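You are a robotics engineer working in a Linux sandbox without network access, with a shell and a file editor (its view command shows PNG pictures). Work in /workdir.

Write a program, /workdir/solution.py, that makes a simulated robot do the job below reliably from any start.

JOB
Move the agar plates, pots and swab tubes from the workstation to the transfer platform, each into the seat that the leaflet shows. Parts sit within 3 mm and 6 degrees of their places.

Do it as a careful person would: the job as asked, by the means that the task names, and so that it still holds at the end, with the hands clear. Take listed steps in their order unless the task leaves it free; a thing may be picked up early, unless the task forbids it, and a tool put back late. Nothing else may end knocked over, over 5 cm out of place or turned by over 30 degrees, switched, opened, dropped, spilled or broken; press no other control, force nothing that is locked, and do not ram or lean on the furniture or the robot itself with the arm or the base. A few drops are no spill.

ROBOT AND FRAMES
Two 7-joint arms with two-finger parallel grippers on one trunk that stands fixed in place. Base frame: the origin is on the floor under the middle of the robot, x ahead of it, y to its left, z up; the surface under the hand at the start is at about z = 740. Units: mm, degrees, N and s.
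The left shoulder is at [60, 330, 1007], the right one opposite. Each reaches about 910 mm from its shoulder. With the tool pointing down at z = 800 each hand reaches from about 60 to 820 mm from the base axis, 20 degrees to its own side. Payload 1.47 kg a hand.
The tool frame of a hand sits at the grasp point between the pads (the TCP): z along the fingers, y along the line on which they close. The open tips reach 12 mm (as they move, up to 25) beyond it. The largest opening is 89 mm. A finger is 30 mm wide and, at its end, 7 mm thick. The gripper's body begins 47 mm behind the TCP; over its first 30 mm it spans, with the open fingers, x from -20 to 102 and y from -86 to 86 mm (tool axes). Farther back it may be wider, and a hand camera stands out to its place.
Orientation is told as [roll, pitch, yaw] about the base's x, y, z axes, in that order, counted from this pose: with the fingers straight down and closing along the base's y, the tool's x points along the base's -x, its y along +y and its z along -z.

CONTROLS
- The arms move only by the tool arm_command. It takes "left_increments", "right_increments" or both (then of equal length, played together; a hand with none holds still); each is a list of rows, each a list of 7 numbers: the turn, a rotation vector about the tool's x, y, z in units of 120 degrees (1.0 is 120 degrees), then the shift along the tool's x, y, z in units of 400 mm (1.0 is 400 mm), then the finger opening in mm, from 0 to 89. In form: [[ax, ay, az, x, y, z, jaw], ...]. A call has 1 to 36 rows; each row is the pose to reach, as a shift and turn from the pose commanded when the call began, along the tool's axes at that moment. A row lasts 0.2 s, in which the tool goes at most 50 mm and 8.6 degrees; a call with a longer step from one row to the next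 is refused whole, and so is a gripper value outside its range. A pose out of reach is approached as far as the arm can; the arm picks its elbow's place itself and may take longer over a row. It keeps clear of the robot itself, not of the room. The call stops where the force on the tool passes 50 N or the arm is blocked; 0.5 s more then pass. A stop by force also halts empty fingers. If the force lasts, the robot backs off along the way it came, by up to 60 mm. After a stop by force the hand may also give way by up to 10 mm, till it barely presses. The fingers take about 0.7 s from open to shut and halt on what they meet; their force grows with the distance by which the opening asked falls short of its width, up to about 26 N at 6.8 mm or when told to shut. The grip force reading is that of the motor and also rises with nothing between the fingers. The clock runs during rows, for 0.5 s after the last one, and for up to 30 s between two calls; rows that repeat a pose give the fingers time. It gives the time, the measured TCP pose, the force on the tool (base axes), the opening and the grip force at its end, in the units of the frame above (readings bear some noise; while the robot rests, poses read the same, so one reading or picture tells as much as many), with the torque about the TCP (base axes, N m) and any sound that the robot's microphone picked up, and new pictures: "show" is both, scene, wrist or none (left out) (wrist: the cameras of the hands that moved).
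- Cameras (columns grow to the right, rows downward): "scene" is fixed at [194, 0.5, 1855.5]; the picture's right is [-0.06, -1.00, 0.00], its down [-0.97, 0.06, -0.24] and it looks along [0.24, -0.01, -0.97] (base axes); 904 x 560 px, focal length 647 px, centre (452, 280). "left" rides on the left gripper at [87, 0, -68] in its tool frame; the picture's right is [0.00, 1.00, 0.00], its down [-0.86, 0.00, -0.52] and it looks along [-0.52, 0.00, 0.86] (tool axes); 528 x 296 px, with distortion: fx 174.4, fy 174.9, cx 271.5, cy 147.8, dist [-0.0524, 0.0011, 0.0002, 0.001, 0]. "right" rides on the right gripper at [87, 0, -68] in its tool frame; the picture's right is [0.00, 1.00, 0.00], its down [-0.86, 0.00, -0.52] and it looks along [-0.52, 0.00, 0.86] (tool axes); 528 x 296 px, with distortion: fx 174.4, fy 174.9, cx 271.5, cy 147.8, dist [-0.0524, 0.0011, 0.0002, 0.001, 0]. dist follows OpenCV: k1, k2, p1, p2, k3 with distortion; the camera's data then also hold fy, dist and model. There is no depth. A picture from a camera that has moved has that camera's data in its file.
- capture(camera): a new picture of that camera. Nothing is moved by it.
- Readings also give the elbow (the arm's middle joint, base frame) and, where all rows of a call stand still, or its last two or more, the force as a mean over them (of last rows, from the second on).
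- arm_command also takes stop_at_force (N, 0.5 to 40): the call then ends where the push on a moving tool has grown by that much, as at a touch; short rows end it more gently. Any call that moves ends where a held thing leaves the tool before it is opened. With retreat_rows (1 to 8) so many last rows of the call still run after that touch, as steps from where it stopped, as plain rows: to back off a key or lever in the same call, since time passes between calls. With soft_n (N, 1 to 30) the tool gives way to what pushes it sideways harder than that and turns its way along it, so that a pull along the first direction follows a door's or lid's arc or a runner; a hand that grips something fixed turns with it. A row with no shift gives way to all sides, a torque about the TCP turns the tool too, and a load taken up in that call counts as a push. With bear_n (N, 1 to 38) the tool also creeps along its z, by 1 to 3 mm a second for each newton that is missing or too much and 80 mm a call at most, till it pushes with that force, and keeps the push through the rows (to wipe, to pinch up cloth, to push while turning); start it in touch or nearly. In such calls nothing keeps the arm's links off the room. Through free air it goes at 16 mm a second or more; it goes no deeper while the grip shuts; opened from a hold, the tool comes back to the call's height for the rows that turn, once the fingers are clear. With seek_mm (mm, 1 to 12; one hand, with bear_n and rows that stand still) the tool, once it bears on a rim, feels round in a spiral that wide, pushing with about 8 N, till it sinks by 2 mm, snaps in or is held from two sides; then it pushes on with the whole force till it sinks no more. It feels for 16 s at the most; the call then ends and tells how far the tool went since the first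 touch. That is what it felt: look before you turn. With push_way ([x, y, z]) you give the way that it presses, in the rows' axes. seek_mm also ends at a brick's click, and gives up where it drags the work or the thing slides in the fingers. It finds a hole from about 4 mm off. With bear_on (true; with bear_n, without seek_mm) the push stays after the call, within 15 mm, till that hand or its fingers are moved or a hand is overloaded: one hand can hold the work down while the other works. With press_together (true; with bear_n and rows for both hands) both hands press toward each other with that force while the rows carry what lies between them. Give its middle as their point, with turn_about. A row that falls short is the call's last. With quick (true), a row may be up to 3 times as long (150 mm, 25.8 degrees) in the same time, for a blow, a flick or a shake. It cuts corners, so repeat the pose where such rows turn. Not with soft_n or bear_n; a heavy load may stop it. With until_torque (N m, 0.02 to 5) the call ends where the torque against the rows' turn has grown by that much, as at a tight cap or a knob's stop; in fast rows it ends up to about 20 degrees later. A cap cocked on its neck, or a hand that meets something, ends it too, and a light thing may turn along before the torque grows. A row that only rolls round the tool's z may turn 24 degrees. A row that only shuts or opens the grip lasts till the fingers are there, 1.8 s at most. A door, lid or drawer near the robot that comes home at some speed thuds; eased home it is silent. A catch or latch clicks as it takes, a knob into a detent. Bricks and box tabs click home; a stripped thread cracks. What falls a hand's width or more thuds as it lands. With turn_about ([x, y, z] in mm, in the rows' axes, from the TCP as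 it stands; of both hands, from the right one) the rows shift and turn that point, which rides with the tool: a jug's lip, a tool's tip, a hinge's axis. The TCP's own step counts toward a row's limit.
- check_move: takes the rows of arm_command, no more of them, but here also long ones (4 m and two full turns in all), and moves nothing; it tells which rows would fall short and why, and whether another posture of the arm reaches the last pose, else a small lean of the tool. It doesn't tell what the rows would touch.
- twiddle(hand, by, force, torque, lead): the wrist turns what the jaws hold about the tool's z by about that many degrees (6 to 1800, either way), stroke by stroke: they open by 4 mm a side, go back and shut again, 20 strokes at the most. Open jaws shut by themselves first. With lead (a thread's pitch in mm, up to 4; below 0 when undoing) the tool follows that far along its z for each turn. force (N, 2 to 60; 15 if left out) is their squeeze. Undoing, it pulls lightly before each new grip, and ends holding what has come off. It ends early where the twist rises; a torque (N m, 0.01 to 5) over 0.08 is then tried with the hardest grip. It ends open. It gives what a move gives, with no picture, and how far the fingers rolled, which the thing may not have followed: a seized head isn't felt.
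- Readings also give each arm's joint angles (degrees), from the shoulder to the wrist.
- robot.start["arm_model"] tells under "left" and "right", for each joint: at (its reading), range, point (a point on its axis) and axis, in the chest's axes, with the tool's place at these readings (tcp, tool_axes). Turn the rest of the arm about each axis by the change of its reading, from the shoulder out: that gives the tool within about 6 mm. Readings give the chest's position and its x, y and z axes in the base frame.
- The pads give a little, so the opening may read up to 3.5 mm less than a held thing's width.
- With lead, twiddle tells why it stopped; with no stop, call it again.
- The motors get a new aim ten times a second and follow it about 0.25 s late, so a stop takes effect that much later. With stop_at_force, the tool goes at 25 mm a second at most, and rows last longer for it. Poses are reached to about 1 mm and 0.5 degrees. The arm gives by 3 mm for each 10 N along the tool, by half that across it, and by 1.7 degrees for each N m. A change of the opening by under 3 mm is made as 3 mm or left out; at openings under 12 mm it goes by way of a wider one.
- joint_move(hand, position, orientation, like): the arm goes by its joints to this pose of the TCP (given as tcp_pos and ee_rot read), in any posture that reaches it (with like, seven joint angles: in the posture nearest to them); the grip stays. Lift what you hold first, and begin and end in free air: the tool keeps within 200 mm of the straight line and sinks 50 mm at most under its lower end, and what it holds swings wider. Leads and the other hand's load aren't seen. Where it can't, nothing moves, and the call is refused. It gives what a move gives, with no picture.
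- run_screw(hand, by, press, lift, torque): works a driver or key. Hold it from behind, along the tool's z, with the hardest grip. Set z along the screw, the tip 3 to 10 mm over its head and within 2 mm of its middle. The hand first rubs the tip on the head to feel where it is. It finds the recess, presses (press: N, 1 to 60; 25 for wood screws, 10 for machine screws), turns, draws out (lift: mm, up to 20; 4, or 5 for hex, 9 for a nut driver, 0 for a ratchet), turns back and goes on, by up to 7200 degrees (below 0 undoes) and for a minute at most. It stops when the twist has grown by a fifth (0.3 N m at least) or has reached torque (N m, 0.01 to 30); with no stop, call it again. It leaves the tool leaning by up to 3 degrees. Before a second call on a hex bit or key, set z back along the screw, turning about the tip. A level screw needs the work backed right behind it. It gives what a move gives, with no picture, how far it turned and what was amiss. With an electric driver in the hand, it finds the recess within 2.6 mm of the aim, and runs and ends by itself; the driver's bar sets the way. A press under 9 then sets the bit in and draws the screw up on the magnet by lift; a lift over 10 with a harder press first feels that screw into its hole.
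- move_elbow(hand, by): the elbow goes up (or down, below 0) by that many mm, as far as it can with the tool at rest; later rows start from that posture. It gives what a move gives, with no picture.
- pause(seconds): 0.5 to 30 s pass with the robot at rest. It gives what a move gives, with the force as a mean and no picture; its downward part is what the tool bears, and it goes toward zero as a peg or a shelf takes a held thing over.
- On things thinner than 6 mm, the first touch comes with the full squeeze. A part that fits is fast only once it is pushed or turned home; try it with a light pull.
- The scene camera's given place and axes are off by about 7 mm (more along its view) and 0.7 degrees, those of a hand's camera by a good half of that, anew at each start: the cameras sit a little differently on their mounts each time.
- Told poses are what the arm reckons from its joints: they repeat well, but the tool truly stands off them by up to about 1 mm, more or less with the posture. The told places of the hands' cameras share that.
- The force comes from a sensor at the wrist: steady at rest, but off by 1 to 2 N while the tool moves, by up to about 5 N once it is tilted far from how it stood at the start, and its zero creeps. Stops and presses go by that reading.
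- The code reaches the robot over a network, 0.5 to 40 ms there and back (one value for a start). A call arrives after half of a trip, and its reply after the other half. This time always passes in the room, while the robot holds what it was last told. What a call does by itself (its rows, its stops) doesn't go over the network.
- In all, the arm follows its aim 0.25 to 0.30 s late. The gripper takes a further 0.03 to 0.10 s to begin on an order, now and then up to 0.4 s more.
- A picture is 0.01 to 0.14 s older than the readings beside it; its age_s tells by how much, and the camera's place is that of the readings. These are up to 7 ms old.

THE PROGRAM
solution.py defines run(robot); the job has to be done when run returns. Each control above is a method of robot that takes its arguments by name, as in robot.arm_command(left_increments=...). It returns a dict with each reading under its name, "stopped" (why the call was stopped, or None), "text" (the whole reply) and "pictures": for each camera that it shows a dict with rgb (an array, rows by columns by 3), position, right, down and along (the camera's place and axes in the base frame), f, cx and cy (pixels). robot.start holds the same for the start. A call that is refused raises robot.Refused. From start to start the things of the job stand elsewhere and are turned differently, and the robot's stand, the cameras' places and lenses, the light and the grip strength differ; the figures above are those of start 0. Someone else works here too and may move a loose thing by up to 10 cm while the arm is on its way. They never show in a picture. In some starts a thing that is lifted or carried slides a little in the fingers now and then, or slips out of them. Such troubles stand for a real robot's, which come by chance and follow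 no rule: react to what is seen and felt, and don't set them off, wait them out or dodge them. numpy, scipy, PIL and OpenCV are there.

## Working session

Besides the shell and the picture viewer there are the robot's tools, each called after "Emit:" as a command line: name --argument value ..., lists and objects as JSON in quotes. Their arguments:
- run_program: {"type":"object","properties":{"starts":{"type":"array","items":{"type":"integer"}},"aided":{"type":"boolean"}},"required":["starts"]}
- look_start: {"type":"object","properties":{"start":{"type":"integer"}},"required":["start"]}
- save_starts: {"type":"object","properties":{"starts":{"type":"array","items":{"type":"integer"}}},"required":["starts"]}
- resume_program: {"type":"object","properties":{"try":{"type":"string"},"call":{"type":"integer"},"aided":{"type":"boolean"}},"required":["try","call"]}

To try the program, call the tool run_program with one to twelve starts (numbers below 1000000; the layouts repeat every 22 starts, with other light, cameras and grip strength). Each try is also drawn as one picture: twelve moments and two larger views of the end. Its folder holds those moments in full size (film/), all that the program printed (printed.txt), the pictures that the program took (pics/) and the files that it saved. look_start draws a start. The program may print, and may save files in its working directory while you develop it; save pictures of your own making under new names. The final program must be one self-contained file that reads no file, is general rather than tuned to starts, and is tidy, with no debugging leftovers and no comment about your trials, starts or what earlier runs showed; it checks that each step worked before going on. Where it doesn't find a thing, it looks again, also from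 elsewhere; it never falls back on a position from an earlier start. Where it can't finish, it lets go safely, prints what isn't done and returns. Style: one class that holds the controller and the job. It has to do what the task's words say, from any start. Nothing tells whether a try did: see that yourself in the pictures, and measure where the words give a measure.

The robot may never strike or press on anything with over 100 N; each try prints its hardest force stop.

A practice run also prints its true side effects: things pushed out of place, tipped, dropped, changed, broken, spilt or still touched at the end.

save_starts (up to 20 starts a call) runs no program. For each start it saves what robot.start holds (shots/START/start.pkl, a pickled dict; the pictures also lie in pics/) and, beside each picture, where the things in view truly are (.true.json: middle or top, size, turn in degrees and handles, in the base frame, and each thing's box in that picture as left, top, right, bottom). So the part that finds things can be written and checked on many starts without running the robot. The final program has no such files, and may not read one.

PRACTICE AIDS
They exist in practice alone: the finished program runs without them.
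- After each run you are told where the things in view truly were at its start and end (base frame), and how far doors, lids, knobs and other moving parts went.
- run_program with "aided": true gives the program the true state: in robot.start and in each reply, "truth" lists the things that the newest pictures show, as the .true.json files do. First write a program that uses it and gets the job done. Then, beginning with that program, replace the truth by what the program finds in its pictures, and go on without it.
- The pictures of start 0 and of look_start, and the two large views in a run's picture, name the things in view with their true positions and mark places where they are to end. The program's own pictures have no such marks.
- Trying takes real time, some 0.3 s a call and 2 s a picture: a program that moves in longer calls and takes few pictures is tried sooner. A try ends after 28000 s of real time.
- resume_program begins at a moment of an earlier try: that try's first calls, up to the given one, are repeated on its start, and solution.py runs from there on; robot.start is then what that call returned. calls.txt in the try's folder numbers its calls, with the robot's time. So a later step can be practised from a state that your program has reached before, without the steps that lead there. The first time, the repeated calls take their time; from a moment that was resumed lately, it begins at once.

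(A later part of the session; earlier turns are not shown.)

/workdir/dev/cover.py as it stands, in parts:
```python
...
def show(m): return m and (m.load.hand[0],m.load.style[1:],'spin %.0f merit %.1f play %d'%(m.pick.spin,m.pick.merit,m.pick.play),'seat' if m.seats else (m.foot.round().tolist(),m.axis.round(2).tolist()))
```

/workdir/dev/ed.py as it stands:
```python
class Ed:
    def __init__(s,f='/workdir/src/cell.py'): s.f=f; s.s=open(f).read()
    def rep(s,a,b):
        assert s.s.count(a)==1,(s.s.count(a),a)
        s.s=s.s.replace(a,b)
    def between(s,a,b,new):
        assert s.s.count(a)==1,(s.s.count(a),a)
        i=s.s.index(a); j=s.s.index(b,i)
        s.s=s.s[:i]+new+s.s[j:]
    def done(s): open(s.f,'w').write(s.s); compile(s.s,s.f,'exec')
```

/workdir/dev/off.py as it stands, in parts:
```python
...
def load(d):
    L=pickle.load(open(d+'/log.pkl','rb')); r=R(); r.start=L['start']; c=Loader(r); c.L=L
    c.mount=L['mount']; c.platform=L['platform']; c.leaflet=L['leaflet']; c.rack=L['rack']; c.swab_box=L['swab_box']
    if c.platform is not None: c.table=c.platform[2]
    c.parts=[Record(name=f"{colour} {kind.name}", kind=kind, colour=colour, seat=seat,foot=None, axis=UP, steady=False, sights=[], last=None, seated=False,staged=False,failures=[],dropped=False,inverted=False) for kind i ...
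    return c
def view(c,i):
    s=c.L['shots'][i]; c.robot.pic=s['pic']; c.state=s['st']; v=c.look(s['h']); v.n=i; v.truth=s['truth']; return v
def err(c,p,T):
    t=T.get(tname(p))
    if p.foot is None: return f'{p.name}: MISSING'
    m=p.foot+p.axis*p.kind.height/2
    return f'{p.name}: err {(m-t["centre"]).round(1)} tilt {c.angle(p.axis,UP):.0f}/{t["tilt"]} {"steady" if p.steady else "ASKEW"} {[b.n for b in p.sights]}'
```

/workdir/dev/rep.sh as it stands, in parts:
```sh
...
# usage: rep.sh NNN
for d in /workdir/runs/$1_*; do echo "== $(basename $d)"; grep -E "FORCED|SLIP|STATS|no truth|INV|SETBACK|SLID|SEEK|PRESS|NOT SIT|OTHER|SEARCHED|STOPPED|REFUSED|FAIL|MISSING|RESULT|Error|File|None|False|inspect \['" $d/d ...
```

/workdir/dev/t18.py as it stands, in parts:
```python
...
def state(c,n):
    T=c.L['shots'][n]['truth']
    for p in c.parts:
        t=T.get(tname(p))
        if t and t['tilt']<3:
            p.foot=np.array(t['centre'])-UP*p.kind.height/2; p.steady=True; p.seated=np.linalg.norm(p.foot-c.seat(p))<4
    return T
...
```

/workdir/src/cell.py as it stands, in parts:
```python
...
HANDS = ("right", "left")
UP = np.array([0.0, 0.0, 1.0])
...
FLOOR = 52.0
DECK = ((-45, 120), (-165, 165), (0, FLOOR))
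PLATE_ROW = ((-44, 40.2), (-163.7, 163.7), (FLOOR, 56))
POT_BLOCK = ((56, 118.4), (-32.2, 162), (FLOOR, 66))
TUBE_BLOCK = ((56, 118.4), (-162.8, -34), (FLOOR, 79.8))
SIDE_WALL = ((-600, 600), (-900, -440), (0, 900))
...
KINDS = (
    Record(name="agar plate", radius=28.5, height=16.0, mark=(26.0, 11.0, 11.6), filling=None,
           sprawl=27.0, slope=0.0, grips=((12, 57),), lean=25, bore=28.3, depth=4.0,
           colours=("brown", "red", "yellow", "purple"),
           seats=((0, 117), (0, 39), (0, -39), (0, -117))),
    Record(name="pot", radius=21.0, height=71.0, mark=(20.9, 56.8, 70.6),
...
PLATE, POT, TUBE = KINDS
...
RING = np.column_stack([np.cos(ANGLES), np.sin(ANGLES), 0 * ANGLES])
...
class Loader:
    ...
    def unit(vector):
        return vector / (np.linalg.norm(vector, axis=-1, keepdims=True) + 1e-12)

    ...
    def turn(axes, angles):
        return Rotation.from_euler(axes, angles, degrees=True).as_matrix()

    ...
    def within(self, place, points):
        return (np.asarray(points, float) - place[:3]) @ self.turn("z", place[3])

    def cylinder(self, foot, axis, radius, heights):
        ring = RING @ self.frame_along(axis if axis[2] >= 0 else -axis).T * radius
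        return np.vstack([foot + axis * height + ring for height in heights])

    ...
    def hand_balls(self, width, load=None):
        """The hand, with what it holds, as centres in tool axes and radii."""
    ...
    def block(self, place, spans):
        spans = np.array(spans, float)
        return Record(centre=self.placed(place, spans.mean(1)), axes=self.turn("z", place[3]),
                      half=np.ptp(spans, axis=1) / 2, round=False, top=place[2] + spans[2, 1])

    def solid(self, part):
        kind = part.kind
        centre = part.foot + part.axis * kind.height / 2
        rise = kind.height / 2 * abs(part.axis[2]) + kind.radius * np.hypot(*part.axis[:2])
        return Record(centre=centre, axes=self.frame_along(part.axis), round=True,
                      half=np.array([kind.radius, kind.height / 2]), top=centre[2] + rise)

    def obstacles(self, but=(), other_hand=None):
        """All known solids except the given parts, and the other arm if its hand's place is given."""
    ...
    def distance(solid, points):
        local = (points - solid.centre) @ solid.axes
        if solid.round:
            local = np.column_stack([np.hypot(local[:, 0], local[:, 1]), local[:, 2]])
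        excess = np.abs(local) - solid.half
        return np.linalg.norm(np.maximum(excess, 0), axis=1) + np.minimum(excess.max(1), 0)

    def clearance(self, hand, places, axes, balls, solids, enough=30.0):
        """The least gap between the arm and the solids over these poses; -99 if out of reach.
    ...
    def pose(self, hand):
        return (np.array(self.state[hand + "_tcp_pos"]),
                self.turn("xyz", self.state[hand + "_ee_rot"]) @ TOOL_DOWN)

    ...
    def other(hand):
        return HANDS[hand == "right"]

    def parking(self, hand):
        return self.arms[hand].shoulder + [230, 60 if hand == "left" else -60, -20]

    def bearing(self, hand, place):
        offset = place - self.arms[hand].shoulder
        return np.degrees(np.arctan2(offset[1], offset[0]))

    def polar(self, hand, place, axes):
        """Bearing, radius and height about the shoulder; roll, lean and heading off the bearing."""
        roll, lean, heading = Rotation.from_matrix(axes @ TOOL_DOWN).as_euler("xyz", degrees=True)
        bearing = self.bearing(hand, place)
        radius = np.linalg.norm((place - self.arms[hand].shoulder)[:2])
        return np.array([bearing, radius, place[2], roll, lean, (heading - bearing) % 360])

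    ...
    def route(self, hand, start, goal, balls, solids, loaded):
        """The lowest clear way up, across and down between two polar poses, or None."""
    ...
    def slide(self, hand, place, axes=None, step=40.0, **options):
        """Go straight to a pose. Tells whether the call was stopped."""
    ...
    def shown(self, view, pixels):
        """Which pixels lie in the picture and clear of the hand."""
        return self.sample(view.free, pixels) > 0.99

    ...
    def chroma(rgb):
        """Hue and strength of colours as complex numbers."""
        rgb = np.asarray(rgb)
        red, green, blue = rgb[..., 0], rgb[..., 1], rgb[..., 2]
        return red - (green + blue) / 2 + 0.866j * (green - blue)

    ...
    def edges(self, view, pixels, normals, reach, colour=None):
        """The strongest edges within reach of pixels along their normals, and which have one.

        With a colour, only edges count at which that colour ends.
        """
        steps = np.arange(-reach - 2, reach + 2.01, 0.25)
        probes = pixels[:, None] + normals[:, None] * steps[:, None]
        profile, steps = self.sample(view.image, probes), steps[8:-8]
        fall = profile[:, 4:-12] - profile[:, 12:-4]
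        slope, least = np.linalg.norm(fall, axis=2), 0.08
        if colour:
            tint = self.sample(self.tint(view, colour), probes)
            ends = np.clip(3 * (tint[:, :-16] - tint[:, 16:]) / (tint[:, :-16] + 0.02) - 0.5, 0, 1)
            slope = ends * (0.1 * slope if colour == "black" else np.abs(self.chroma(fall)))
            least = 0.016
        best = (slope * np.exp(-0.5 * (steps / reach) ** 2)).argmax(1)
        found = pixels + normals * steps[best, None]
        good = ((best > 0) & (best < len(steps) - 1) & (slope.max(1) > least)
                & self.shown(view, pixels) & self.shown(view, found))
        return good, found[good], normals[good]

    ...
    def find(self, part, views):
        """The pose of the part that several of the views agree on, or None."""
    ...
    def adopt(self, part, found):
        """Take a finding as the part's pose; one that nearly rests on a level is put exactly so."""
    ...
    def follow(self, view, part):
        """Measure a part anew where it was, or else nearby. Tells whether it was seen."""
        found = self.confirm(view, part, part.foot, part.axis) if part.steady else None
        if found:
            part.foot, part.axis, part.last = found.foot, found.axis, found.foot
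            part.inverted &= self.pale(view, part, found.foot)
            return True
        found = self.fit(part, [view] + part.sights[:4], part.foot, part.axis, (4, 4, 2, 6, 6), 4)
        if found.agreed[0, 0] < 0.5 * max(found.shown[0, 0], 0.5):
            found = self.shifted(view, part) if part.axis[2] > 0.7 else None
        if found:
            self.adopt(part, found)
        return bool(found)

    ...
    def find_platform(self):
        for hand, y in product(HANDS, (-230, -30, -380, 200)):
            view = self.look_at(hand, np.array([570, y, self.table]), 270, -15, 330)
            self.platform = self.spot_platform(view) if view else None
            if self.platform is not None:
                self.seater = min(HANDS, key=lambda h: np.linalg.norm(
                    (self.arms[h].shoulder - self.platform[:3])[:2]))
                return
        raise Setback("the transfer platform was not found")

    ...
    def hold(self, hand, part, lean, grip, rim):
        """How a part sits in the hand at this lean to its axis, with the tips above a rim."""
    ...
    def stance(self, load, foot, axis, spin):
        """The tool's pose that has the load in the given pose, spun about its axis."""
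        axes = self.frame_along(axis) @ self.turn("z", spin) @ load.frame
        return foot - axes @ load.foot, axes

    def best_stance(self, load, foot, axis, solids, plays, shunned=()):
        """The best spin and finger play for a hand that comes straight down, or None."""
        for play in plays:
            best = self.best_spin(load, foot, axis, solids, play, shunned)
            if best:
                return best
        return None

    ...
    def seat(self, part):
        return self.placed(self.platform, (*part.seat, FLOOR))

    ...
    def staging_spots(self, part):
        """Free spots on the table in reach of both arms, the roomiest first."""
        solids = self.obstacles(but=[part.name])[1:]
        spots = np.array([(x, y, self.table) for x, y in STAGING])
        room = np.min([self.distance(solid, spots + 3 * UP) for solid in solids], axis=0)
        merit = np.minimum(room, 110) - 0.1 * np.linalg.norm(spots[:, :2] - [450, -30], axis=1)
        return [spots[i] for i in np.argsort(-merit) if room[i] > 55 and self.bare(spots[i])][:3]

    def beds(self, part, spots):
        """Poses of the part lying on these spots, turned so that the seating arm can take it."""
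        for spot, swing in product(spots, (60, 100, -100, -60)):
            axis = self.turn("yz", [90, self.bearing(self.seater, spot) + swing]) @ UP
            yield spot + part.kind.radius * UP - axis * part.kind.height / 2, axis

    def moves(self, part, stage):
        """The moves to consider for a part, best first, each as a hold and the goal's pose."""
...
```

```bash
cd /workdir; cat dev/off.py; cat dev/cover.py; cat dev/cov2.py; cat dev/t18.py; cat dev/ev1.py
```

```text
import sys,pickle,numpy as np,time
sys.path.insert(0,'/workdir/src'); sys.path.insert(0,'/workdir/dev')
from cell import *
from devrun import tname
np.set_printoptions(suppress=True,linewidth=160)
class R:
    Refused=KeyError
    def capture(s,camera): return {'pictures':{camera:s.pic}}
def load(d):
    L=pickle.load(open(d+'/log.pkl','rb')); r=R(); r.start=L['start']; c=Loader(r); c.L=L
    c.mount=L['mount']; c.platform=L['platform']; c.leaflet=L['leaflet']; c.rack=L['rack']; c.swab_box=L['swab_box']
    if c.platform is not None: c.table=c.platform[2]
    c.parts=[Record(name=f"{colour} {kind.name}", kind=kind, colour=colour, seat=seat,foot=None, axis=UP, steady=False, sights=[], last=None, seated=False,staged=False,failures=[],dropped=False,inverted=False) for kind in KINDS for colour,seat in zip(kind.colours[::-1],kind.seats[::-1])]
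    return c
def view(c,i):
    s=c.L['shots'][i]; c.robot.pic=s['pic']; c.state=s['st']; v=c.look(s['h']); v.n=i; v.truth=s['truth']; return v
def err(c,p,T):
    t=T.get(tname(p))
    if p.foot is None: return f'{p.name}: MISSING'
    m=p.foot+p.axis*p.kind.height/2
    return f'{p.name}: err {(m-t["centre"]).round(1)} tilt {c.angle(p.axis,UP):.0f}/{t["tilt"]} {"steady" if p.steady else "ASKEW"} {[b.n for b in p.sights]}'
import sys; sys.path.insert(0,'/workdir/dev')
from off import *
def world(r,shot=18):
    c=load(r); c.overview=[view(c,i) for i in range(19)]; T=c.L['shots'][shot]['truth']
    for p in c.parts:
        t=T[tname(p)]; p.foot=np.array(t['centre'])-UP*p.kind.height/2; p.steady=True
    c.state=c.L['start']; return c
def show(m): return m and (m.load.hand[0],m.load.style[1:],'spin %.0f merit %.1f play %d'%(m.pick.spin,m.pick.merit,m.pick.play),'seat' if m.seats else (m.foot.round().tolist(),m.axis.round(2).tolist()))
import sys; sys.path.insert(0,'/workdir/dev')
from cover import *
import cell_v2
rng=np.random.default_rng(int(sys.argv[1])); N=int(sys.argv[2]); both=len(sys.argv)>3
res={}
for r in ('020_start46','020_start60','020_start50','020_start45'):
    c=world('/workdir/runs/'+r)
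    for name,k,mode in (('inv',0,'inv'),('plate',0,'up'),('pot',4,'lie'),('potup',4,'up'),('tube',7,'lie')):
        for i,p in enumerate(c.parts):
            if i<k: p.foot=c.seat(p); p.seated=True
        p=c.parts[k]; keep=p.foot; n=0
        while n<N:
            m=np.array([rng.uniform(230,680),c.platform[1]+rng.uniform(-250,520),0]); lev=float(c.support(m))
            if lev>c.table+10: continue
            if mode=='lie':
                p.axis=c.turn('yz',[90-p.kind.slope,rng.uniform(0,360)])@UP; p.foot=m+UP*(lev+p.kind.radius)-p.axis*c.middle(p.kind)
            else: p.axis=UP; p.foot=m+UP*lev
            p.inverted=mode=='inv'; p.steady=True; p.staged=False
            pts=c.cylinder(p.foot,p.axis,p.kind.radius,np.linspace(0,p.kind.height,5))
            if min(c.distance(s,pts).min() for s in c.obstacles([p.name])[1:] if s.top>c.table+10)<1: continue
            n+=1; out=[]
            for cls in (Loader,cell_v2.Loader)[:1+both]:
                c.__class__=cls
                if cls is not Loader:
                    old=[q.kind for q in c.parts]
                    for q in c.parts: q.kind=cell_v2.KINDS[KINDS.index(q.kind)]
                t=time.time(); mv=c.plan(p); out.append((mv is not None,time.time()-t))
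                if cls is not Loader:
                    for q,o in zip(c.parts,old): q.kind=o
            c.__class__=Loader
            res.setdefault(name,[]).append(out)
            if not out[0][0]: print(r[4:],name,'none at',m.round()[:2],c.within(c.platform,m).round()[:2],p.axis.round(1),out[1:] and out[1][0],flush=True)
        p.foot=keep; p.axis=UP; p.inverted=False
for k,v in res.items(): print(k,np.array(v).mean(0).round(2).tolist(),np.array(v)[...,1].max().round(1))
from off import *
def state(c,n):
    T=c.L['shots'][n]['truth']
    for p in c.parts:
        t=T.get(tname(p))
        if t and t['tilt']<3:
            p.foot=np.array(t['centre'])-UP*p.kind.height/2; p.steady=True; p.seated=np.linalg.norm(p.foot-c.seat(p))<4
    return T
if __name__=='__main__':
    r,a,b,i=sys.argv[1].split(':'); c=load('/workdir/runs/'+r); T=state(c,int(b)); p=c.parts[int(i)]; p.dropped=True; p.foot=None
    views=[view(c,k) for k in range(int(a),int(b)+1)]; print(T[tname(p)]['centre'])
    t=np.array(T[tname(p)]['centre'])
    for v in views:
        bl=c.patches(v,p); near=[(c.at_height(v,b.middle,t[2])[0].round()[:2].tolist(),round(b.area/(7.3*c.scale(v,t))**2,1)) for b in bl if np.linalg.norm(c.at_height(v,b.middle,t[2])[0]-t)<50]
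        print(v.n,len(bl),near)
    for s in c.spots(p,views):
        near=c.nearest_views(p,views,s); print('spot',s.round(),[v.n for v in near])
        if np.linalg.norm(s-t)<50:
            for ax in [UP]+c.directions(p,near,s):
                f=c.fit(p,near,s-ax*c.middle(p.kind),ax,(9,9,9,12,12),0.25*p.kind.radius+3); print('   ',ax.round(2),f.axis.round(2),f.foot.round(),f.quality.round(2),f.agreed.round(2).tolist())
# survey evaluation: python ev1.py run-glob
import glob
from off import *
def good(d):
    try: c=load(d)
    except Exception: return None
    return c if len(c.L['shots'])>18 and c.L['shots'][5].get('truth') and c.rack is not None else None
def runs(pat):
    for d in sorted(sum((glob.glob('/workdir/runs/'+p) for p in pat.split(',')),[])):
        c=good(d)
        if c: yield d.split('/')[-1],c
if __name__=='__main__':
  for d,c in runs(sys.argv[1]):
    t0=time.time(); views=[view(c,i) for i in range(19)]; T=c.L['shots'][18]['truth']; rack=c.rack; c.rack=None
    c.collect(c.parts[7:],views); n=sum(p.foot is not None for p in c.parts); c.rack=rack; c.collect(c.parts,views); out=[]
    for p in c.parts:
        t=T[tname(p)]
        if p.foot is None: out.append(p.name+' MISSING'); continue
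        e=p.foot+p.axis*p.kind.height/2-t['centre']; tilt=c.angle(p.axis,UP)
        if np.abs(e).max()>2 or abs(tilt-t['tilt'])>2 or (t['tilt']>1)==p.steady: out.append(f"{p.name[:9]}{e.round(1)} {tilt:.0f}/{t['tilt']}{'s' if p.steady else 'A'}")
    print(d,n,f'{time.time()-t0:.0f}s',' | '.join(out),flush=True)
```

```bash
cd /workdir; grep -n "pink" runs/022_start58/dev.txt | sed 's/ cpu[0-9]*//' | cut -c1-200 | head -30; grep -E "calib|leaflet" runs/022_start58/dev.txt
```

```text
6:[36 43s] plan 6 ['purple', 'yellow', 'red', 'brown', 'blue', 'orange', 'green', 'green', 'black', 'pink']
29:[105 125s]    pink swab tube: err [-0.8  0.2 -0.1] tilt 0/0 steady n5
143:[494 682s] PLAN pink swab tube [728. 105. 745.] (('right', 25, (76, 15)), 'spin 210 merit 10.9 play 18', 'seat')
146:[504 694s]   sight 64 pink swab tube: err [-1.3  0.5 -0.1] tilt 0/0 steady n5
147:[506 698s]   sight 65 pink swab tube: err [-1.2  0.6 -0.1] tilt 0/0 steady n5
148:[511 709s] FORCED DROP pink swab tube 8 16 [420. -95. 983.]
154:[537 738s]   SEARCHED 70 pink swab tube: err [-1.2  0.9 -0.7] tilt 89/89 steady n5 [446.0, -53.0, 747.0]
155:[537 738s] PLAN pink swab tube [487. -45. 746.] (('right', 90, (76, 15)), 'spin 10 merit 8.0 play 18', array([390., -71., 747.]))
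157:[546 752s]   sight 71 pink swab tube: err [-1.   1.2 -0.7] tilt 89/89 steady n5
158:[548 756s]   sight 72 pink swab tube: err [-0.8  1.3 -0.7] tilt 89/89 steady n5
161:[560 772s] PLAN pink swab tube [390. -72. 747.] (('right', 90, (76, 15)), 'spin 283 merit 11.0 play 18', array([390., -71., 747.]))
162:[563 774s]   sight 74 pink swab tube: err [-1.1  1.5 -0.1] tilt 90/89 steady n0
163:[565 777s]   sight 75 pink swab tube: err [-0.5  0.5 -0.1] tilt 90/89 steady n0
166:[574 789s] PLAN pink swab tube [391. -71. 747.] (('right', 90, (76, 15)), 'spin 284 merit 11.0 play 18', array([390., -71., 747.]))
167:[577 791s]   sight 77 pink swab tube: err [-0.4  0.3 -0.1] tilt 90/89 steady n0
168:[579 795s]   sight 78 pink swab tube: err [-0.1 -0.1 -0.1] tilt 90/89 steady n0
171:[588 806s] PLAN pink swab tube [388. -72. 747.] (('right', 90, (76, 15)), 'spin 282 merit 11.0 play 18', array([390., -71., 747.]))
172:[591 810s]   sight 80 pink swab tube: err [-0.3  0.7 -0.1] tilt 90/89 steady n0
173:[593 813s]   sight 81 pink swab tube: err [-0.6 -0.1 -0.1] tilt 90/89 steady n0
176:[602 825s] PLAN pink swab tube [390. -71. 747.] (('right', 90, (76, 15)), 'spin 282 merit 11.0 play 18', array([390., -71., 747.]))
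177:[605 827s]   sight 83 pink swab tube: err [-0.3  1.6 -0.1] tilt 90/89 steady n0
178:[607 831s]   sight 84 pink swab tube: err [-0.2  1.1 -0.1] tilt 90/89 steady n0
181:[616 843s] PLAN pink swab tube [391. -72. 747.] (('right', 90, (76, 15)), 'spin 283 merit 11.0 play 18', array([390., -71., 747.]))
182:[619 846s]   sight 86 pink swab tube: err [-0.9  0.3 -0.1] tilt 90/89 steady n0
183:[621 849s]   sight 87 pink swab tube: err [-1.1 -0.1 -0.1] tilt 90/89 steady n0
186:[630 860s] PLAN pink swab tube [389. -72. 747.] (('right', 90, (76, 15)), 'spin 282 merit 11.0 play 18', array([390., -71., 747.]))
187:[633 863s]   sight 89 pink swab tube: err [-0.5  0.6 -0.1] tilt 90/89 steady n0
188:[635 866s]   sight 90 pink swab tube: err [-0.2  0.4 -0.1] tilt 90/89 steady n0
191:[644 878s] PLAN pink swab tube [389. -71. 747.] (('right', 90, (76, 15)), 'spin 282 merit 11.0 play 18', array([390., -71., 747.]))
192:[647 881s]   sight 92 pink swab tube: err [-0.2  1.2 -0.1] tilt 90/89 steady n0
[28 30s cpu1] calib right 5 True [ 556.3 -133.7  739.4    0.3] [ 3.4   3.82  3.19 -0.15 -0.05 -0.2 ] 446.2
[76 90s cpu4] calib left 5 True [ 556.3 -133.7  739.4    0.3] [ 1.94  0.41  5.76 -0.28 -0.21 -0.12] 427.0
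[105 125s cpu29] leaflet [ 784.3 -109.8  740.2    0.4] rack [730.5 150.  739.4   0.1] box (array([909., 468., 779.]), array([59., 97., 40.]))
```

```bash
cd /workdir/dev; cat > t20.py <<'E'
from t18 import *
c=load('/workdir/runs/022_start58'); c.overview=[view(c,i) for i in range(19)]; state(c,75); p=c.parts[9]
print([q.seated for q in c.parts])
p.axis=c.turn("yz", [90, c.bearing('right', np.array([350,-40,0])) + 60]) @ UP
v=view(c,74)
for f,ax in list(c.beds(p,c.staging_spots(p)))[:4]:
  p.foot,p.axis,p.steady=f,ax,True; print(f.round(),ax.round(2))
  for lean in (45,52,60,68,75):
    l=c.hold('right',p,lean,p.kind.grips[0],6); so=c.obstacles([p.name],c.parking('left'))
    a=c.best_stance(l,p.foot,p.axis,so,(18,9)); b=c.best_stance(l,c.seat(p),UP,so,(8,))
    r=a and b and c.route('right', c.polar('right', a.place + 36 * UP, a.axes),c.polar('right', b.place + 45 * UP, b.axes),c.hand_balls(l.width, l), so, True)
    print('  ',lean,a and (a.spin.round(),a.merit.round(1)),b and (b.spin.round(),b.merit.round(1)),bool(r))
E
python t20.py
```

```text
[np.True_, np.True_, np.True_, np.True_, np.True_, np.True_, np.True_, np.True_, np.True_, False]
[390. -71. 747.] [-0.23  0.97  0.  ]
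   45 None (np.float64(100.0), np.float64(8.9)) False
   52 (np.float64(283.0), np.float64(10.0)) (np.float64(90.0), np.float64(5.4)) True
   60 (np.float64(283.0), np.float64(10.1)) None False
   68 (np.float64(283.0), np.float64(10.2)) None False
   75 (np.float64(283.0), np.float64(10.4)) None False
[414. -55. 747.] [-0.8  0.6  0. ]
   45 None (np.float64(100.0), np.float64(8.9)) False
   52 (np.float64(323.0), np.float64(9.0)) (np.float64(90.0), np.float64(5.4)) True
   60 (np.float64(323.0), np.float64(9.2)) None False
   68 (np.float64(323.0), np.float64(9.5)) None False
   75 (np.float64(323.0), np.float64(9.9)) None False
[357.   6. 747.] [ 0.55 -0.84  0.  ]
   45 None (np.float64(100.0), np.float64(8.9)) False
   52 (np.float64(123.0), np.float64(9.0)) (np.float64(90.0), np.float64(5.4)) True
   60 (np.float64(123.0), np.float64(9.2)) None False
   68 (np.float64(123.0), np.float64(9.5)) None False
   75 (np.float64(123.0), np.float64(9.9)) None False
[339. -18. 747.] [ 0.96 -0.29  0.  ]
   45 None (np.float64(100.0), np.float64(8.9)) False
   52 None (np.float64(90.0), np.float64(5.4)) False
   60 None None False
   68 None None False
   75 None None False
```

```bash
cd /workdir; cat dev/exp4.py; for d in runs/023_*; do grep -E "DROP|calib right" $d/dev.txt | sed 's/ cpu[0-9]*//' | cut -c1-170; done; echo; grep -h "SLIP" runs/01[89]_*/dev.txt runs/02[01]_*/dev.txt | sed 's/ cpu[0-9]*//' | cut -c1-150
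```

```text
from devrun import *
class X(Dev):
    def sight(s,*a): return True
    def go(s):
        for h in HANDS: s.park(h)
        s.robot.capture(camera='scene'); T=s.robot.truth
        g=T['green-capped swab tube']['centre']; s.rack=np.array([g[0],g[1],740,0.]); s.platform=s.rack+[-172,-285,0,0]; s.leaflet=s.platform+[190,0,0,0]
        s.parts=[Record(name=f"{colour} {kind.name}", kind=kind, colour=colour, seat=seat,foot=None, axis=UP, steady=True, sights=[], last=None, seated=False,staged=False,failures=[],dropped=False,inverted=False) for kind in KINDS for colour,seat in zip(kind.colours[::-1],kind.seats[::-1])]
        s.parts=[p for p in s.parts if tname(p) in T]
        for p in s.parts: p.foot=np.array(T[tname(p)]['centre'])-UP*p.kind.height/2
        s.staging_spots=lambda p: []
        rng=np.random.default_rng(); conds=[(8,42),(8,16),(90,42),(90,16)]; k0=rng.integers(4)
        for k,p in enumerate([p for p in s.parts if p.kind is TUBE]):
            h,step=conds[(k+k0)%4]
            m=s.plan(p)
            if not m: continue
            s.pick(m.load,m.pick); l=m.load
            a=np.array([400,s.platform[1]+90,740+h]); pl,ax=s.stance(l,a,UP,0 if 0 else 180)
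            s.travel('right',pl+30*UP,ax); s.slide('right',pl)
            n=5; places=np.array([pl+[0,-step*(i+1),0] for i in range(n)])
            rows=s.rows('right',s.pose('right'),places,np.array([ax]*n))
            for r in rows[2:]: r[6]=l.width+9
            s.state=s.robot.arm_command(right_increments=rows); s.jaw['right']=l.width+9; s.load=None
            at=s.pose('right')[0]; s.slide('right',at+120*UP); s.lose(p,at); p.foot=np.array([400,-800,740.]); s.park('right'); s.robot.pause(seconds=4); s.robot.capture(camera='scene')
            t=s.robot.truth[tname(p)]; s.log('DROP',h,step,'at',(at-pl+a).round(),'end',t['centre'],t['tilt'],'d',(np.array(t['centre'])-(at-pl+a))[:2].round(),s.state['stopped'])
def run(robot):
    d=X(robot)
    try: d.go()
    except Exception: d.log(traceback.format_exc())
[34 49s] DROP 90 42 at [ 400. -406.  830.] end [410.0, -385.0, 747.0] 89 d [10. 21.] None
[60 90s] DROP 90 16 at [ 400. -275.  830.] end [397.0, -233.0, 782.0] 0 d [-3. 42.] None
[88 137s] DROP 8 42 at [ 399. -406.  748.] end [401.0, -309.0, 747.0] 89 d [ 2. 97.] None
[32 47s] DROP 8 42 at [ 400. -356.  747.] end [401.0, -269.0, 747.0] 89 d [ 1. 87.] None
[59 88s] DROP 8 16 at [ 400. -225.  747.] end [489.0, -161.0, 747.0] 89 d [89. 64.] None
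[84 130s] DROP 90 42 at [ 400. -355.  830.] end [532.0, -341.0, 747.0] 89 d [132.  14.] None
[34 54s] DROP 8 16 at [ 400. -275.  749.] end [398.0, -256.0, 747.0] 89 d [-2. 19.] None
[60 97s] DROP 90 42 at [ 400. -406.  830.] end [461.0, -346.0, 747.0] 89 d [61. 60.] None
[85 136s] DROP 90 16 at [ 400. -275.  830.] end [324.0, -212.0, 747.0] 89 d [-76.  63.] None
[34 50s] DROP 90 42 at [ 400. -406.  829.] end [391.0, -348.0, 747.0] 89 d [-9. 58.] None
[60 94s] DROP 90 16 at [ 400. -276.  830.] end [543.0, -238.0, 747.0] 89 d [143.  38.] None
[88 139s] DROP 8 42 at [ 400. -406.  747.] end [533.0, -241.0, 747.0] 89 d [133. 165.] None
[38 62s] DROP 8 42 at [ 401. -356.  748.] end [401.0, -257.0, 747.0] 89 d [ 0. 98.] None
[65 104s] DROP 8 16 at [ 400. -225.  748.] end [536.0, -127.0, 747.0] 89 d [136.  98.] None
[90 144s] DROP 90 42 at [ 400. -356.  830.] end [522.0, -342.0, 747.0] 89 d [122.  14.] None
[30 45s] DROP 8 16 at [ 400. -226.  748.] end [402.0, -203.0, 747.0] 89 d [ 2. 23.] None
[58 89s] DROP 90 42 at [ 398. -356.  831.] end [507.0, -374.0, 747.0] 89 d [109. -18.] None
[80 127s] DROP 90 16 at [ 400. -225.  830.] end [414.0, -219.0, 756.0] 76 d [14.  6.] None
[35 51s] DROP 8 16 at [ 400. -274.  747.] end [395.0, -251.0, 747.0] 89 d [-5. 23.] None
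[62 94s] DROP 90 42 at [ 400. -406.  829.] end [406.0, -347.0, 747.0] 89 d [ 6. 58.] None
[88 134s] DROP 90 16 at [ 400. -276.  830.] end [470.0, -238.0, 747.0] 89 d [70. 38.] None
[30 44s] DROP 8 16 at [ 400. -226.  749.] end [412.0, -205.0, 747.0] 89 d [12. 21.] None
[58 87s] DROP 90 42 at [ 400. -356.  831.] end [415.0, -302.0, 747.0] 89 d [15. 54.] None
[80 124s] DROP 90 16 at [ 400. -225.  831.] end [336.0, -114.0, 747.0] 89 d [-64. 111.] None

[56 122s] SLIP purple agar plate from [533. 262. 777.] at [460. -65. 850.] t 6.0 stopped in row 1
[257 517s] SLIP black swab tube from [722. 189. 834.] at [ 474. -214.  938.] t 8.3 stopped in row 2
[161 278s] SLIP blue pot from [520. 272. 816.] at [623. 122. 886.] t 4.0 stopped in row 5
[213 381s] SLIP orange pot from [757. 250. 816.] at [459. -12. 852.] t 4.4 stopped in row 1
[130 240s] SLIP red agar plate from [549. -44. 772.] at [380. -91. 799.] t 8.6 stopped in row 1
[230 402s] SLIP orange pot from [380. -91. 817.] at [ 472. -142.  901.] t 3.7 stopped in row 1
[313 538s] SLIP green pot from [ 716. -187.  816.] at [ 716. -188.  970.] t 3.3 stopped in row 3
[286 500s] SLIP green swab tube from [722. 147. 833.] at [ 430. -241.  937.] t 8.8 stopped in row 1
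[339 590s] SLIP black swab tube from [723. 189. 832.] at [ 386. -134.  936.] t 8.0 stopped in row 7
[92 180s] SLIP yellow agar plate from [602. 116. 768.] at [602. 116. 803.] t 1.6 stopped in row 3
[143 244s] SLIP brown agar plate from [546. 100. 773.] at [556. -68. 861.] t 6.4 stopped in row 6
[113 207s] SLIP red agar plate from [782. 316. 769.] at [357.   3. 824.] t 6.7 stopped in row 7
[143 256s] SLIP red agar plate from [417.  59. 768.] at [522. -93. 849.] t 4.3 stopped in row 6
[78 145s] SLIP purple agar plate from [737. 328. 771.] at [380. -91. 802.] t 9.2 stopped in row 1
[127 243s] SLIP purple agar plate from [366.  -3. 767.] at [348. -79. 824.] t 11.7 stopped in row 5
[257 464s] SLIP orange pot from [381. -30. 816.] at [380. -30. 852.] t 1.7 stopped in row 1
[82 140s] SLIP purple agar plate from [627. 306. 764.] at [380. -90. 789.] t 6.8 stopped in row 8
[284 462s] SLIP black swab tube from [774.  41. 834.] at [ 484. -266.  927.] t 7.3 stopped in row 6
[394 642s] SLIP black swab tube from [402.   5. 772.] at [ 520. -196.  906.] t 6.8 stopped in row 8
[121 209s] SLIP yellow agar plate from [380. -89. 768.] at [ 479. -177.  847.] t 4.5 stopped in row 6
[239 402s] SLIP brown agar plate from [381. -89. 768.] at [ 503. -139.  867.] t 3.4 stopped in row 7
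[299 524s] SLIP brown agar plate from [381. -90. 768.] at [ 450. -114.  841.] t 3.3 stopped in row 6
[344 591s] SLIP blue pot from [777. 301. 816.] at [567. 309. 852.] t 3.0 stopped in row 7
```

```bash
cd /workdir/dev; cp ../src/cell.py cell_v3.py; grep -n "obstacles(\|DECK" ../src/cell.py
```

```text
22:DECK = ((-45, 120), (-165, 165), (0, FLOOR))
290:    def obstacles(self, but=(), other_hand=None):
295:                       for spans in (DECK, PLATE_ROW, POT_BLOCK, TUBE_BLOCK, SIDE_WALL)]
521:                             self.obstacles(other_hand=self.pose(self.other(hand))[0]), self.load)
720:        solids = self.obstacles(other_hand=self.parking(self.other(hand)))
757:        (x0, x1), (y0, y1), _ = DECK
889:                if blob.valid.all() and self.within(self.platform, centre)[0] > DECK[0][1]:
912:        parts, platform = [], [self.block(self.platform, spans) for spans in (DECK, TUBE_BLOCK)]
988:        fixtures += [(self.platform, spans) for spans in (DECK, PLATE_ROW, POT_BLOCK, TUBE_BLOCK)]
1027:        solids = self.obstacles(but=[part.name])[1:]
1068:        for solid in self.obstacles(but=[other.name for other in self.parts if not other.seated]):
1110:        solids = self.obstacles(but=[part.name])[1:]
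1119:        solids = self.obstacles(but=[part.name])
1428:        solids = self.obstacles(but=[part.name])[1:]
1471:            solids = self.obstacles([part.name], self.parking(self.other(hand)))
1563:        solids = self.obstacles(other_hand=self.parking(self.other(hand)))
```

```bash
cd /workdir/dev; cat > e1.py <<'E'
from ed import Ed
e=Ed()
e.rep('''DECK = ((-45, 120), (-165, 165), (0, FLOOR))
''','''DECK = ((-45, 120), (-165, 165), (46, FLOOR))
NAME_PLATE = ((-45, -43), (-100, 100), (22, 46))
LEG_ROOM = ((-45, 120), (-165, 165), (0, 46))
''')
e.between('''    def obstacles(self, but=(), other_hand=None):''','''        if self.rack is not None:
            solids += [self.block(self.rack''','''    def scenery(self, but=()):
        """All known solids on the table except the named parts."""
        solids = []
        if self.platform is not None:
            solids += [self.block(self.platform, spans)
                       for spans in (DECK, NAME_PLATE, PLATE_ROW, POT_BLOCK, TUBE_BLOCK)]
''')
e.rep('''        solids += [self.solid(part) for part in self.parts if part.foot is not None
                   and part.name not in but and not (self.load and part is self.load.part)]
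''','''        return solids + [self.solid(part) for part in self.parts if part.foot is not None
                         and part.name not in but and not (self.load and part is self.load.part)]

    def obstacles(self, but=(), other_hand=None):
        """All that an arm keeps clear of, the table first; the other arm counts if it is given."""
        solids = [self.block(np.array([0, 0, self.table, 0]), ((0, 2000), (-2000, 2000), (-99, 0)))]
        solids += self.scenery(but)
        if self.platform is not None:
            solids += [self.block(self.platform, spans) for spans in (LEG_ROOM, SIDE_WALL)]
''')
e.rep('''        solids = self.obstacles(but=[part.name])[1:]

        def moved''','''        solids = self.scenery([part.name])

        def moved''')
e.rep('''self.obstacles(but=[other.name for other in self.parts if not other.seated]):''','''self.scenery([other.name for other in self.parts if not other.seated]):''')
e.rep('''        solids = self.obstacles(but=[part.name])[1:]
        points = centre + 0.6''','''        solids = self.scenery([part.name])
        points = centre + 0.6''')
e.rep('''        parts, platform = [], [self.block(self.platform, spans) for spans in (DECK, TUBE_BLOCK)]''',
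'''        parts, platform = [], [self.block(self.platform, spans) for spans in (DECK, TUBE_BLOCK)]''')
e.between('''        for place, spans in fixtures:
            local, (low''','''        return heights''','''        for place, spans in fixtures:
            local, (low, high) = self.within(place, points), np.transpose(spans)
            over = ((local > low - 20 * UP) & (local < high + 999 * UP)).all(-1)
            heights[over] = place[2] + high[2]
        for kind in KINDS:
            gaps = np.linalg.norm(local[..., None, :2] - np.array(kind.seats), axis=-1).min(-1)
            heights[(gaps < kind.bore) & (heights > self.table + FLOOR)] = self.table + FLOOR
''')
e.done()
E
python e1.py; grep -n "self.support(" ../src/cell.py
```

```text
1076:        ground = self.support(points[:, None] + 25 * RING[::4]).max(1)
1088:        rise = points[:, 2] - self.support(points)
1152:            level = float(self.support(centre))
1153:            inner, rim, outer = (self.support(centre + RING * reach)
1161:            levels = self.support(np.linspace(foot, centre + axis * 7, 6))
1199:            level = float(self.support(centre))
1454:        rim = 4 if part.steady and self.support(part.foot) < self.table + FLOOR - 1 else 6
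```

```bash
cd /workdir/dev; cat > e2.py <<'E'
from ed import Ed
e=Ed()
e.rep('''        leans = (60, 68) if lying else (0, 15, 25, 35, 45, 55, 62)
''','''        leans = LYING_LEANS if lying else LEANS
''')
e.rep('''# A plate that lies upside down''','''# The angles between the tool and the axis of a part that stands, of one that lies and is to stand,
# and of one that is only to be laid elsewhere.
LEANS = (0, 15, 25, 35, 45, 55, 62)
LYING_LEANS = (60, 68, 52)
SHIFTING_LEANS = (90, -90, 115, -65, 65, -115, 135, -45, 45)

# A plate that lies upside down''')
e.between('''    def beds(self, part, spots):''','''    def moves(self, part, stage):''','''    def beds(self, part, spots):
        """Poses of the part lying on these spots from which the seating arm can stand it up."""
        kind = part.kind
        solids = self.obstacles([part.name], self.parking(self.other(self.seater)))
        for spot, swing in product(spots, (60, 100, -100, -60)):
            axis = self.turn("yz", [90, self.bearing(self.seater, spot) + swing]) @ UP
            foot = spot + kind.radius * UP - axis * kind.height / 2
            lain = Record(kind=kind, foot=foot, axis=axis)
            for lean in LYING_LEANS:
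                load = self.hold(self.seater, lain, lean, kind.grips[0], 6)
                if self.best_stance(load, foot, axis, solids, (9,)) and (
                        kind is not TUBE or self.best_stance(load, self.seat(part), UP, solids, (8,))):
                    yield foot, axis
                    break

''')
e.between('''            holds = [self.hold(hand, part, lean, grip, rim) for lean, grip, hand in product(''','''            holds += [self.hold_by_ends''','''            holds = [self.hold(hand, part, lean, grip, rim)
                     for lean, grip, hand in product(SHIFTING_LEANS, kind.grips, HANDS)]
''')
e.between('''    def plan(self, part, stage=False):''','''    # ---------------------------------------------------------------- picking and placing''','''    def way_out(self, load, pick, solids):
        """The level shift that draws a part from under the deck's edge, or None if none does."""
        part, under = load.part, self.block(self.platform, LEG_ROOM)
        points = self.cylinder(part.foot, part.axis, part.kind.radius,
                               np.linspace(0, part.kind.height, 7))
        along, balls = self.unit(part.axis * [1, 1, 0]), self.hand_balls(load.width)
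        for way, length in product([along, -along, *RING[::4]], range(0, 100, 10)):
            path = pick.place + np.linspace(0, way * length, 6)
            if self.distance(under, points + way * length).min() > 4 and self.clearance(
                    load.hand, path, np.array([pick.axes] * len(path)), balls, solids, 2) > 0:
                return way * length
        return None

    def best_pick(self, load, solids):
        """The best stance for taking a part where it is, unlike those that have failed; or None."""
        part = load.part
        shunned = [spin for style, place, spin in part.failures
                   if style == load.style and np.linalg.norm(place - part.foot) < 15]
        pick = len(shunned) < 2 and self.best_stance(load, part.foot, part.axis, solids, (18, 9),
                                                     shunned)
        if pick:
            pick.out = self.way_out(load, pick, solids)
        return pick if pick and pick.out is not None else None

    def plan(self, part, stage=False):
        """The easiest move that takes the part to its seat or nearer to it, or None."""
        picks = {}
        for load, foot, axis in self.moves(part, stage):
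            hand, key = load.hand, (load.style, *load.foot)
            solids = self.obstacles([part.name], self.parking(self.other(hand)))
            if key not in picks:
                picks[key] = self.best_pick(load, solids)
            pick = picks[key]
            put = pick and self.best_stance(load, foot, axis, solids, (8,))
            if put and self.route(hand, self.polar(hand, pick.place + pick.out + 36 * UP, pick.axes),
                                  self.polar(hand, put.place + 45 * UP, put.axes),
                                  self.hand_balls(load.width, load), solids, True):
                return Record(load=load, pick=pick, foot=foot, axis=axis,
                              seats=np.array_equal(foot, self.seat(part)))
        return None

''')
e.rep('''        self.load, part.seated = load, False
        self.slide(hand, place + 36 * UP, step=12)
''','''        self.load, part.seated = load, False
        if stance.out.any():
            self.slide(hand, place + stance.out + 2 * UP, step=8, stop_at_force=8)
        self.slide(hand, self.pose(hand)[0] + 36 * UP, step=12, stop_at_force=15 if stance.out.any() else None)
'''.replace(", stop_at_force=15 if stance.out.any() else None",""))
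e.done()
E
python e2.py; python t20.py | head -3; cat > t21.py <<'E'
from t18 import *
from cover import show
c=load('/workdir/runs/022_start58'); c.overview=[view(c,i) for i in range(19)]; state(c,70); p=c.parts[9]
c.adopt(p,c.find(p,[view(c,i) for i in range(66,71)])); t=time.time(); print(p.foot,p.axis,show(c.plan(p)),time.time()-t)
E
python t21.py; grep -nE "FORCED|SEARCHED|SETBACK|PLAN.*tube|sight.*tube" ../runs/022_start66/dev.txt | grep -A12 "FORCED.*tube" | sed 's/ cpu[0-9]*//' | cut -c1-170 | head -14;  grep -nE "FORCED|SEARCHED|SETBACK|PLAN.*tube|sight.*tube" ../runs/022_start73/dev.txt | grep -A8 "FORCED.*tube" | sed 's/ cpu[0-9]*//' | cut -c1-170 | head -24
```

```text
[np.True_, np.True_, np.True_, np.True_, np.True_, np.True_, np.True_, np.True_, np.True_, False]
[390. -71. 747.] [-0.23  0.97  0.  ]
   45 None (np.float64(100.0), np.float64(8.9)) False
[486.72260308 -44.84254191 745.55250876] [-0.98535603 -0.16961402  0.0174524 ] ('r', (90, (76, 15)), 'spin 10 merit 8.0 play 18', ([390.0, -71.0, 747.0], [-0.23, 0.97, 0.0])) 1.7597405910491943
146:[557 765s] FORCED DROP green swab tube 13 14 [ 437. -282.  939.]
148:[557 765s] SETBACK dropped
153:[584 795s]   SEARCHED 88 green swab tube: err [-1.   0.7 -0.5] tilt 89/89 steady n5 [442.0, -222.0, 747.0]
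154:[584 795s] PLAN green swab tube [ 418. -186.  746.] (('right', 90, (76, 15)), 'spin 123 merit 8.8 play 18', array([ 385., -132.,  747.]))
155:[587 800s]   sight 89 green swab tube: err [-1.   0.8 -0.5] tilt 89/89 steady n5
156:[589 804s]   sight 90 green swab tube: err [-2.   0.5 -0.5] tilt 89/89 steady n5
161:[603 824s] PLAN green swab tube [ 385. -131.  747.] (('right', 60, (76, 15)), 'spin 277 merit 10.0 play 18', 'seat')
162:[608 829s]   sight 92 green swab tube: err [ 0.7 -0.7  0.1] tilt 90/89 steady n0
163:[610 832s]   sight 93 green swab tube: err [ 0.5 -0.4  0.1] tilt 90/89 steady n0
168:[632 866s] PLAN black swab tube [729.  95. 746.] (('right', 25, (76, 15)), 'spin 210 merit 10.9 play 18', 'seat')
172:[646 882s]   sight 96 black swab tube: err [ 0.2 -0.9  0.1] tilt 0/0 steady n5
173:[648 885s]   sight 97 black swab tube: err [ 0.1 -1.   0.1] tilt 0/0 steady n5
176:[653 894s] SETBACK the black swab tube slipped out of the fingers
109:[417 576s] FORCED DROP green swab tube 2 6 [ 564. -320.  938.]
111:[417 576s] SETBACK dropped
113:[441 603s]   SEARCHED 63 green swab tube: err [-1.6  1.2 -0.2] tilt 89/89 steady n5 [494.0, -321.0, 747.0]
114:[441 603s] PLAN green swab tube [ 494. -277.  746.] (('right', 1, 9), 'spin 178 merit 10.5 play 18', array([390., -71., 747.]))
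115:[445 614s]   sight 64 green swab tube: err [-0.3  1.  -0.2] tilt 89/89 steady n5
116:[447 617s]   sight 65 green swab tube: MISSING
117:[447 617s] SETBACK the green swab tube is not where it was
119:[472 645s]   SEARCHED 70 green swab tube: err [-1.1  1.1 -0.2] tilt 89/89 steady n5 [494.0, -321.0, 747.0]
120:[472 645s] PLAN green swab tube [ 495. -277.  746.] (('right', 1, 9), 'spin 178 merit 6.5 play 18', array([390., -71., 747.]))
```

```bash
cd /workdir/dev; cat > e3.py <<'E'
from ed import Ed
e=Ed()
e.rep('''        """Measure a part anew where it was, or else nearby. Tells whether it was seen."""
''','''        """Measure a part anew where it was, or else nearby. Tells whether its pose is still known.

        A view in which a lying part is all but hidden changes nothing.
        """
''')
e.rep('''        if found.agreed[0, 0] < 0.5 * max(found.shown[0, 0], 0.5):
''','''        if found.shown[0, 0] < 0.35 and part.axis[2] < 0.7:
            return True
        if found.agreed[0, 0] < 0.5 * max(found.shown[0, 0], 0.5):
''')
e.rep('''            slope = ends * (0.1 * slope if colour == "black" else np.abs(self.chroma(fall)))
''','''            contrast = 0.07 * slope / (profile[:, 8:-8].mean(2) + 0.05)
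            slope = ends * (contrast if colour == "black" else np.abs(self.chroma(fall)))
''')
e.done()
E
python e3.py; grep -nE "FORCED.*tube|SEARCHED.*tube" ../runs/022_start72/dev.txt | sed 's/ cpu[0-9]*//' | cut -c1-170 | head -4;  grep -nE "FORCED.*tube|SEARCHED.*tube|SLIP" ../runs/022_start66/dev.txt | sed 's/ cpu[0-9]*//' | cut -c1-170 | head -6; cat t17.py
```

```text
98:[358 498s] FORCED DROP black swab tube 3 11 [ 578. -155.  891.]
123:[506 752s]   SEARCHED 76 black swab tube: MISSING [655.0, -138.0, 753.0]
146:[674 1071s]   SEARCHED 103 black swab tube: MISSING [655.0, -138.0, 753.0]
167:[818 1336s]   SEARCHED 127 black swab tube: MISSING [655.0, -138.0, 753.0]
97:[357 492s] SLIP brown agar plate from [ 462. -142.  767.] at [ 414. -108.  943.] t 8.2 stopped in row 1
146:[557 765s] FORCED DROP green swab tube 13 14 [ 437. -282.  939.]
153:[584 795s]   SEARCHED 88 green swab tube: err [-1.   0.7 -0.5] tilt 89/89 steady n5 [442.0, -222.0, 747.0]
175:[653 894s] SLIP black swab tube from [724.  91. 835.] at [514. -43. 903.] t 4.3 stopped in row 7
192:[764 1048s]   SEARCHED 116 black swab tube: err [-0.  -0.5  1.6] tilt 89/89 ASKEW n5 [539.0, -61.0, 747.0]
212:[878 1245s]   SEARCHED 134 black swab tube: err [0.7 0.3 0.4] tilt 90/89 ASKEW n3 [539.0, -61.0, 747.0]
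from ev1 import *
import re,cell
class A(Loader):
    par=None
    def tint(s,view,colour):
        if colour=='black' and s.par: return (s.par[0]*np.maximum(s.par[1]-view.image.max(2),0)).astype(np.float32)
        return super().tint(view,colour)
PARS=[None,(0.25,0.75),(0.3,0.65),(0.2,0.85),(0.3,0.8)]
res={}
for d,c in runs('020*,021*'):
    c.__class__=A; txt=open(f'/workdir/runs/{d}/dev.txt').read(); p=c.parts[8]
    for n,tilt in re.findall(r'sight (\d+) black swab tube: (?:err .* tilt (\d+)/|MISS)',txt):
        n=int(n); v=view(c,n); t=v.truth[tname(p)]
        if t['tilt']<2: foot,axis=np.array(t['centre'])-UP*42.9,UP; key='stand'
        elif t['tilt']>80:
            c.par=None; f=c.find(p,[view(c,k) for k in range(n-7,n+1)])
            if not f: print(d,n,'nofind'); continue
            c.adopt(p,f); foot,axis=p.foot,p.axis; key='lie'
        else: continue
        row=[]
        for c.par in PARS:
            q=c.fit(p,[v],foot+[1.5,-1.5,0],axis,(4,4,0,6*(axis[2]<0.7),0),5); row.append((q.quality[0],np.linalg.norm(q.foot+q.axis*42.5-t['centre'])))
        res.setdefault(key,[]).append(row)
        if key=='lie': print(d,n,np.round(row,2).T.tolist())
for k,v in res.items():
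    v=np.array(v); print(k,len(v)); print(np.percentile(v[...,0],[0,10,50],axis=0).round(2)); print(np.percentile(v[...,1],[50,100],axis=0).round(2))
```

```bash
cd /workdir/dev; grep -n "sight" ../runs/022_start72/dev.txt | awk -F: '$1<98' | tail -1 | cut -c1-100; cat > t21.py <<'E'
from t18 import *
from cover import show
for a in sys.argv[1:]:
    r,a,b,i=a.split(':'); c=load('/workdir/runs/'+r); c.overview=[view(c,k) for k in range(19)]; T=state(c,int(b)); p=c.parts[int(i)]; p.foot=None; p.dropped=True
    vs=[]
    for k in range(int(a),int(b)+1):
        vs.append(view(c,k)); f=c.find(p,vs)
        if f: break
    if not f: print(r,'not found'); continue
    c.adopt(p,f); t=time.time(); m=c.plan(p); print(r,k,f.quality.round(2),err(c,p,T),c.within(c.platform,[p.foot,p.foot+p.axis*p.kind.height]).round().tolist(),show(m),m and m.pick.out,'%.1f'%(time.time()-t))
E
python t21.py 022_start72:54:76:8 022_start66:98:116:8 022_start66:117:134:8 022_start73:59:63:7
```

```text
97:[353 490s cpu43]   sight 52 black swab tube: err [-0.2  0.3 -0.2] tilt 0/0 steady n5
022_start72 56 [0.69 0.83] black swab tube: err [ 0.5  0.7 -0.7] tilt 89/89 steady [55, 54, 56] [[136.0, 317.0, 12.0], [62.0, 276.0, 14.0]] ('r', (-90, (76, 15)), 'spin -151 merit 10.7 play 18', ([360.0, -101.0, 747.0], [-0.22, 0.97, 0.0])) [-0. -0.  0.] 1.1
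022_start66 108 [0.69 0.45] black swab tube: err [ 1.5  0.3 -0.5] tilt 89/89 steady [101, 99, 106, 108, 107] [[24.0, 191.0, 6.0], [-54.0, 157.0, 8.0]] None None 6.9
022_start66 124 [0.75 0.81] black swab tube: err [ 1.3  0.5 -0.5] tilt 89/89 steady [120, 118] [[24.0, 190.0, 6.0], [-55.0, 158.0, 8.0]] None None 7.8
022_start73 60 [0.93 0.78] green swab tube: err [-1.3  1.2 -0.2] tilt 89/89 steady [59, 60] [[-63.0, -94.0, 6.0], [-66.0, -179.0, 8.0]] ('r', (1, 9), 'spin 178 merit 10.5 play 18', ([390.0, -71.0, 747.0], [-0.23, 0.97, 0.0])) [-0. -0.  0.] 6.0
```

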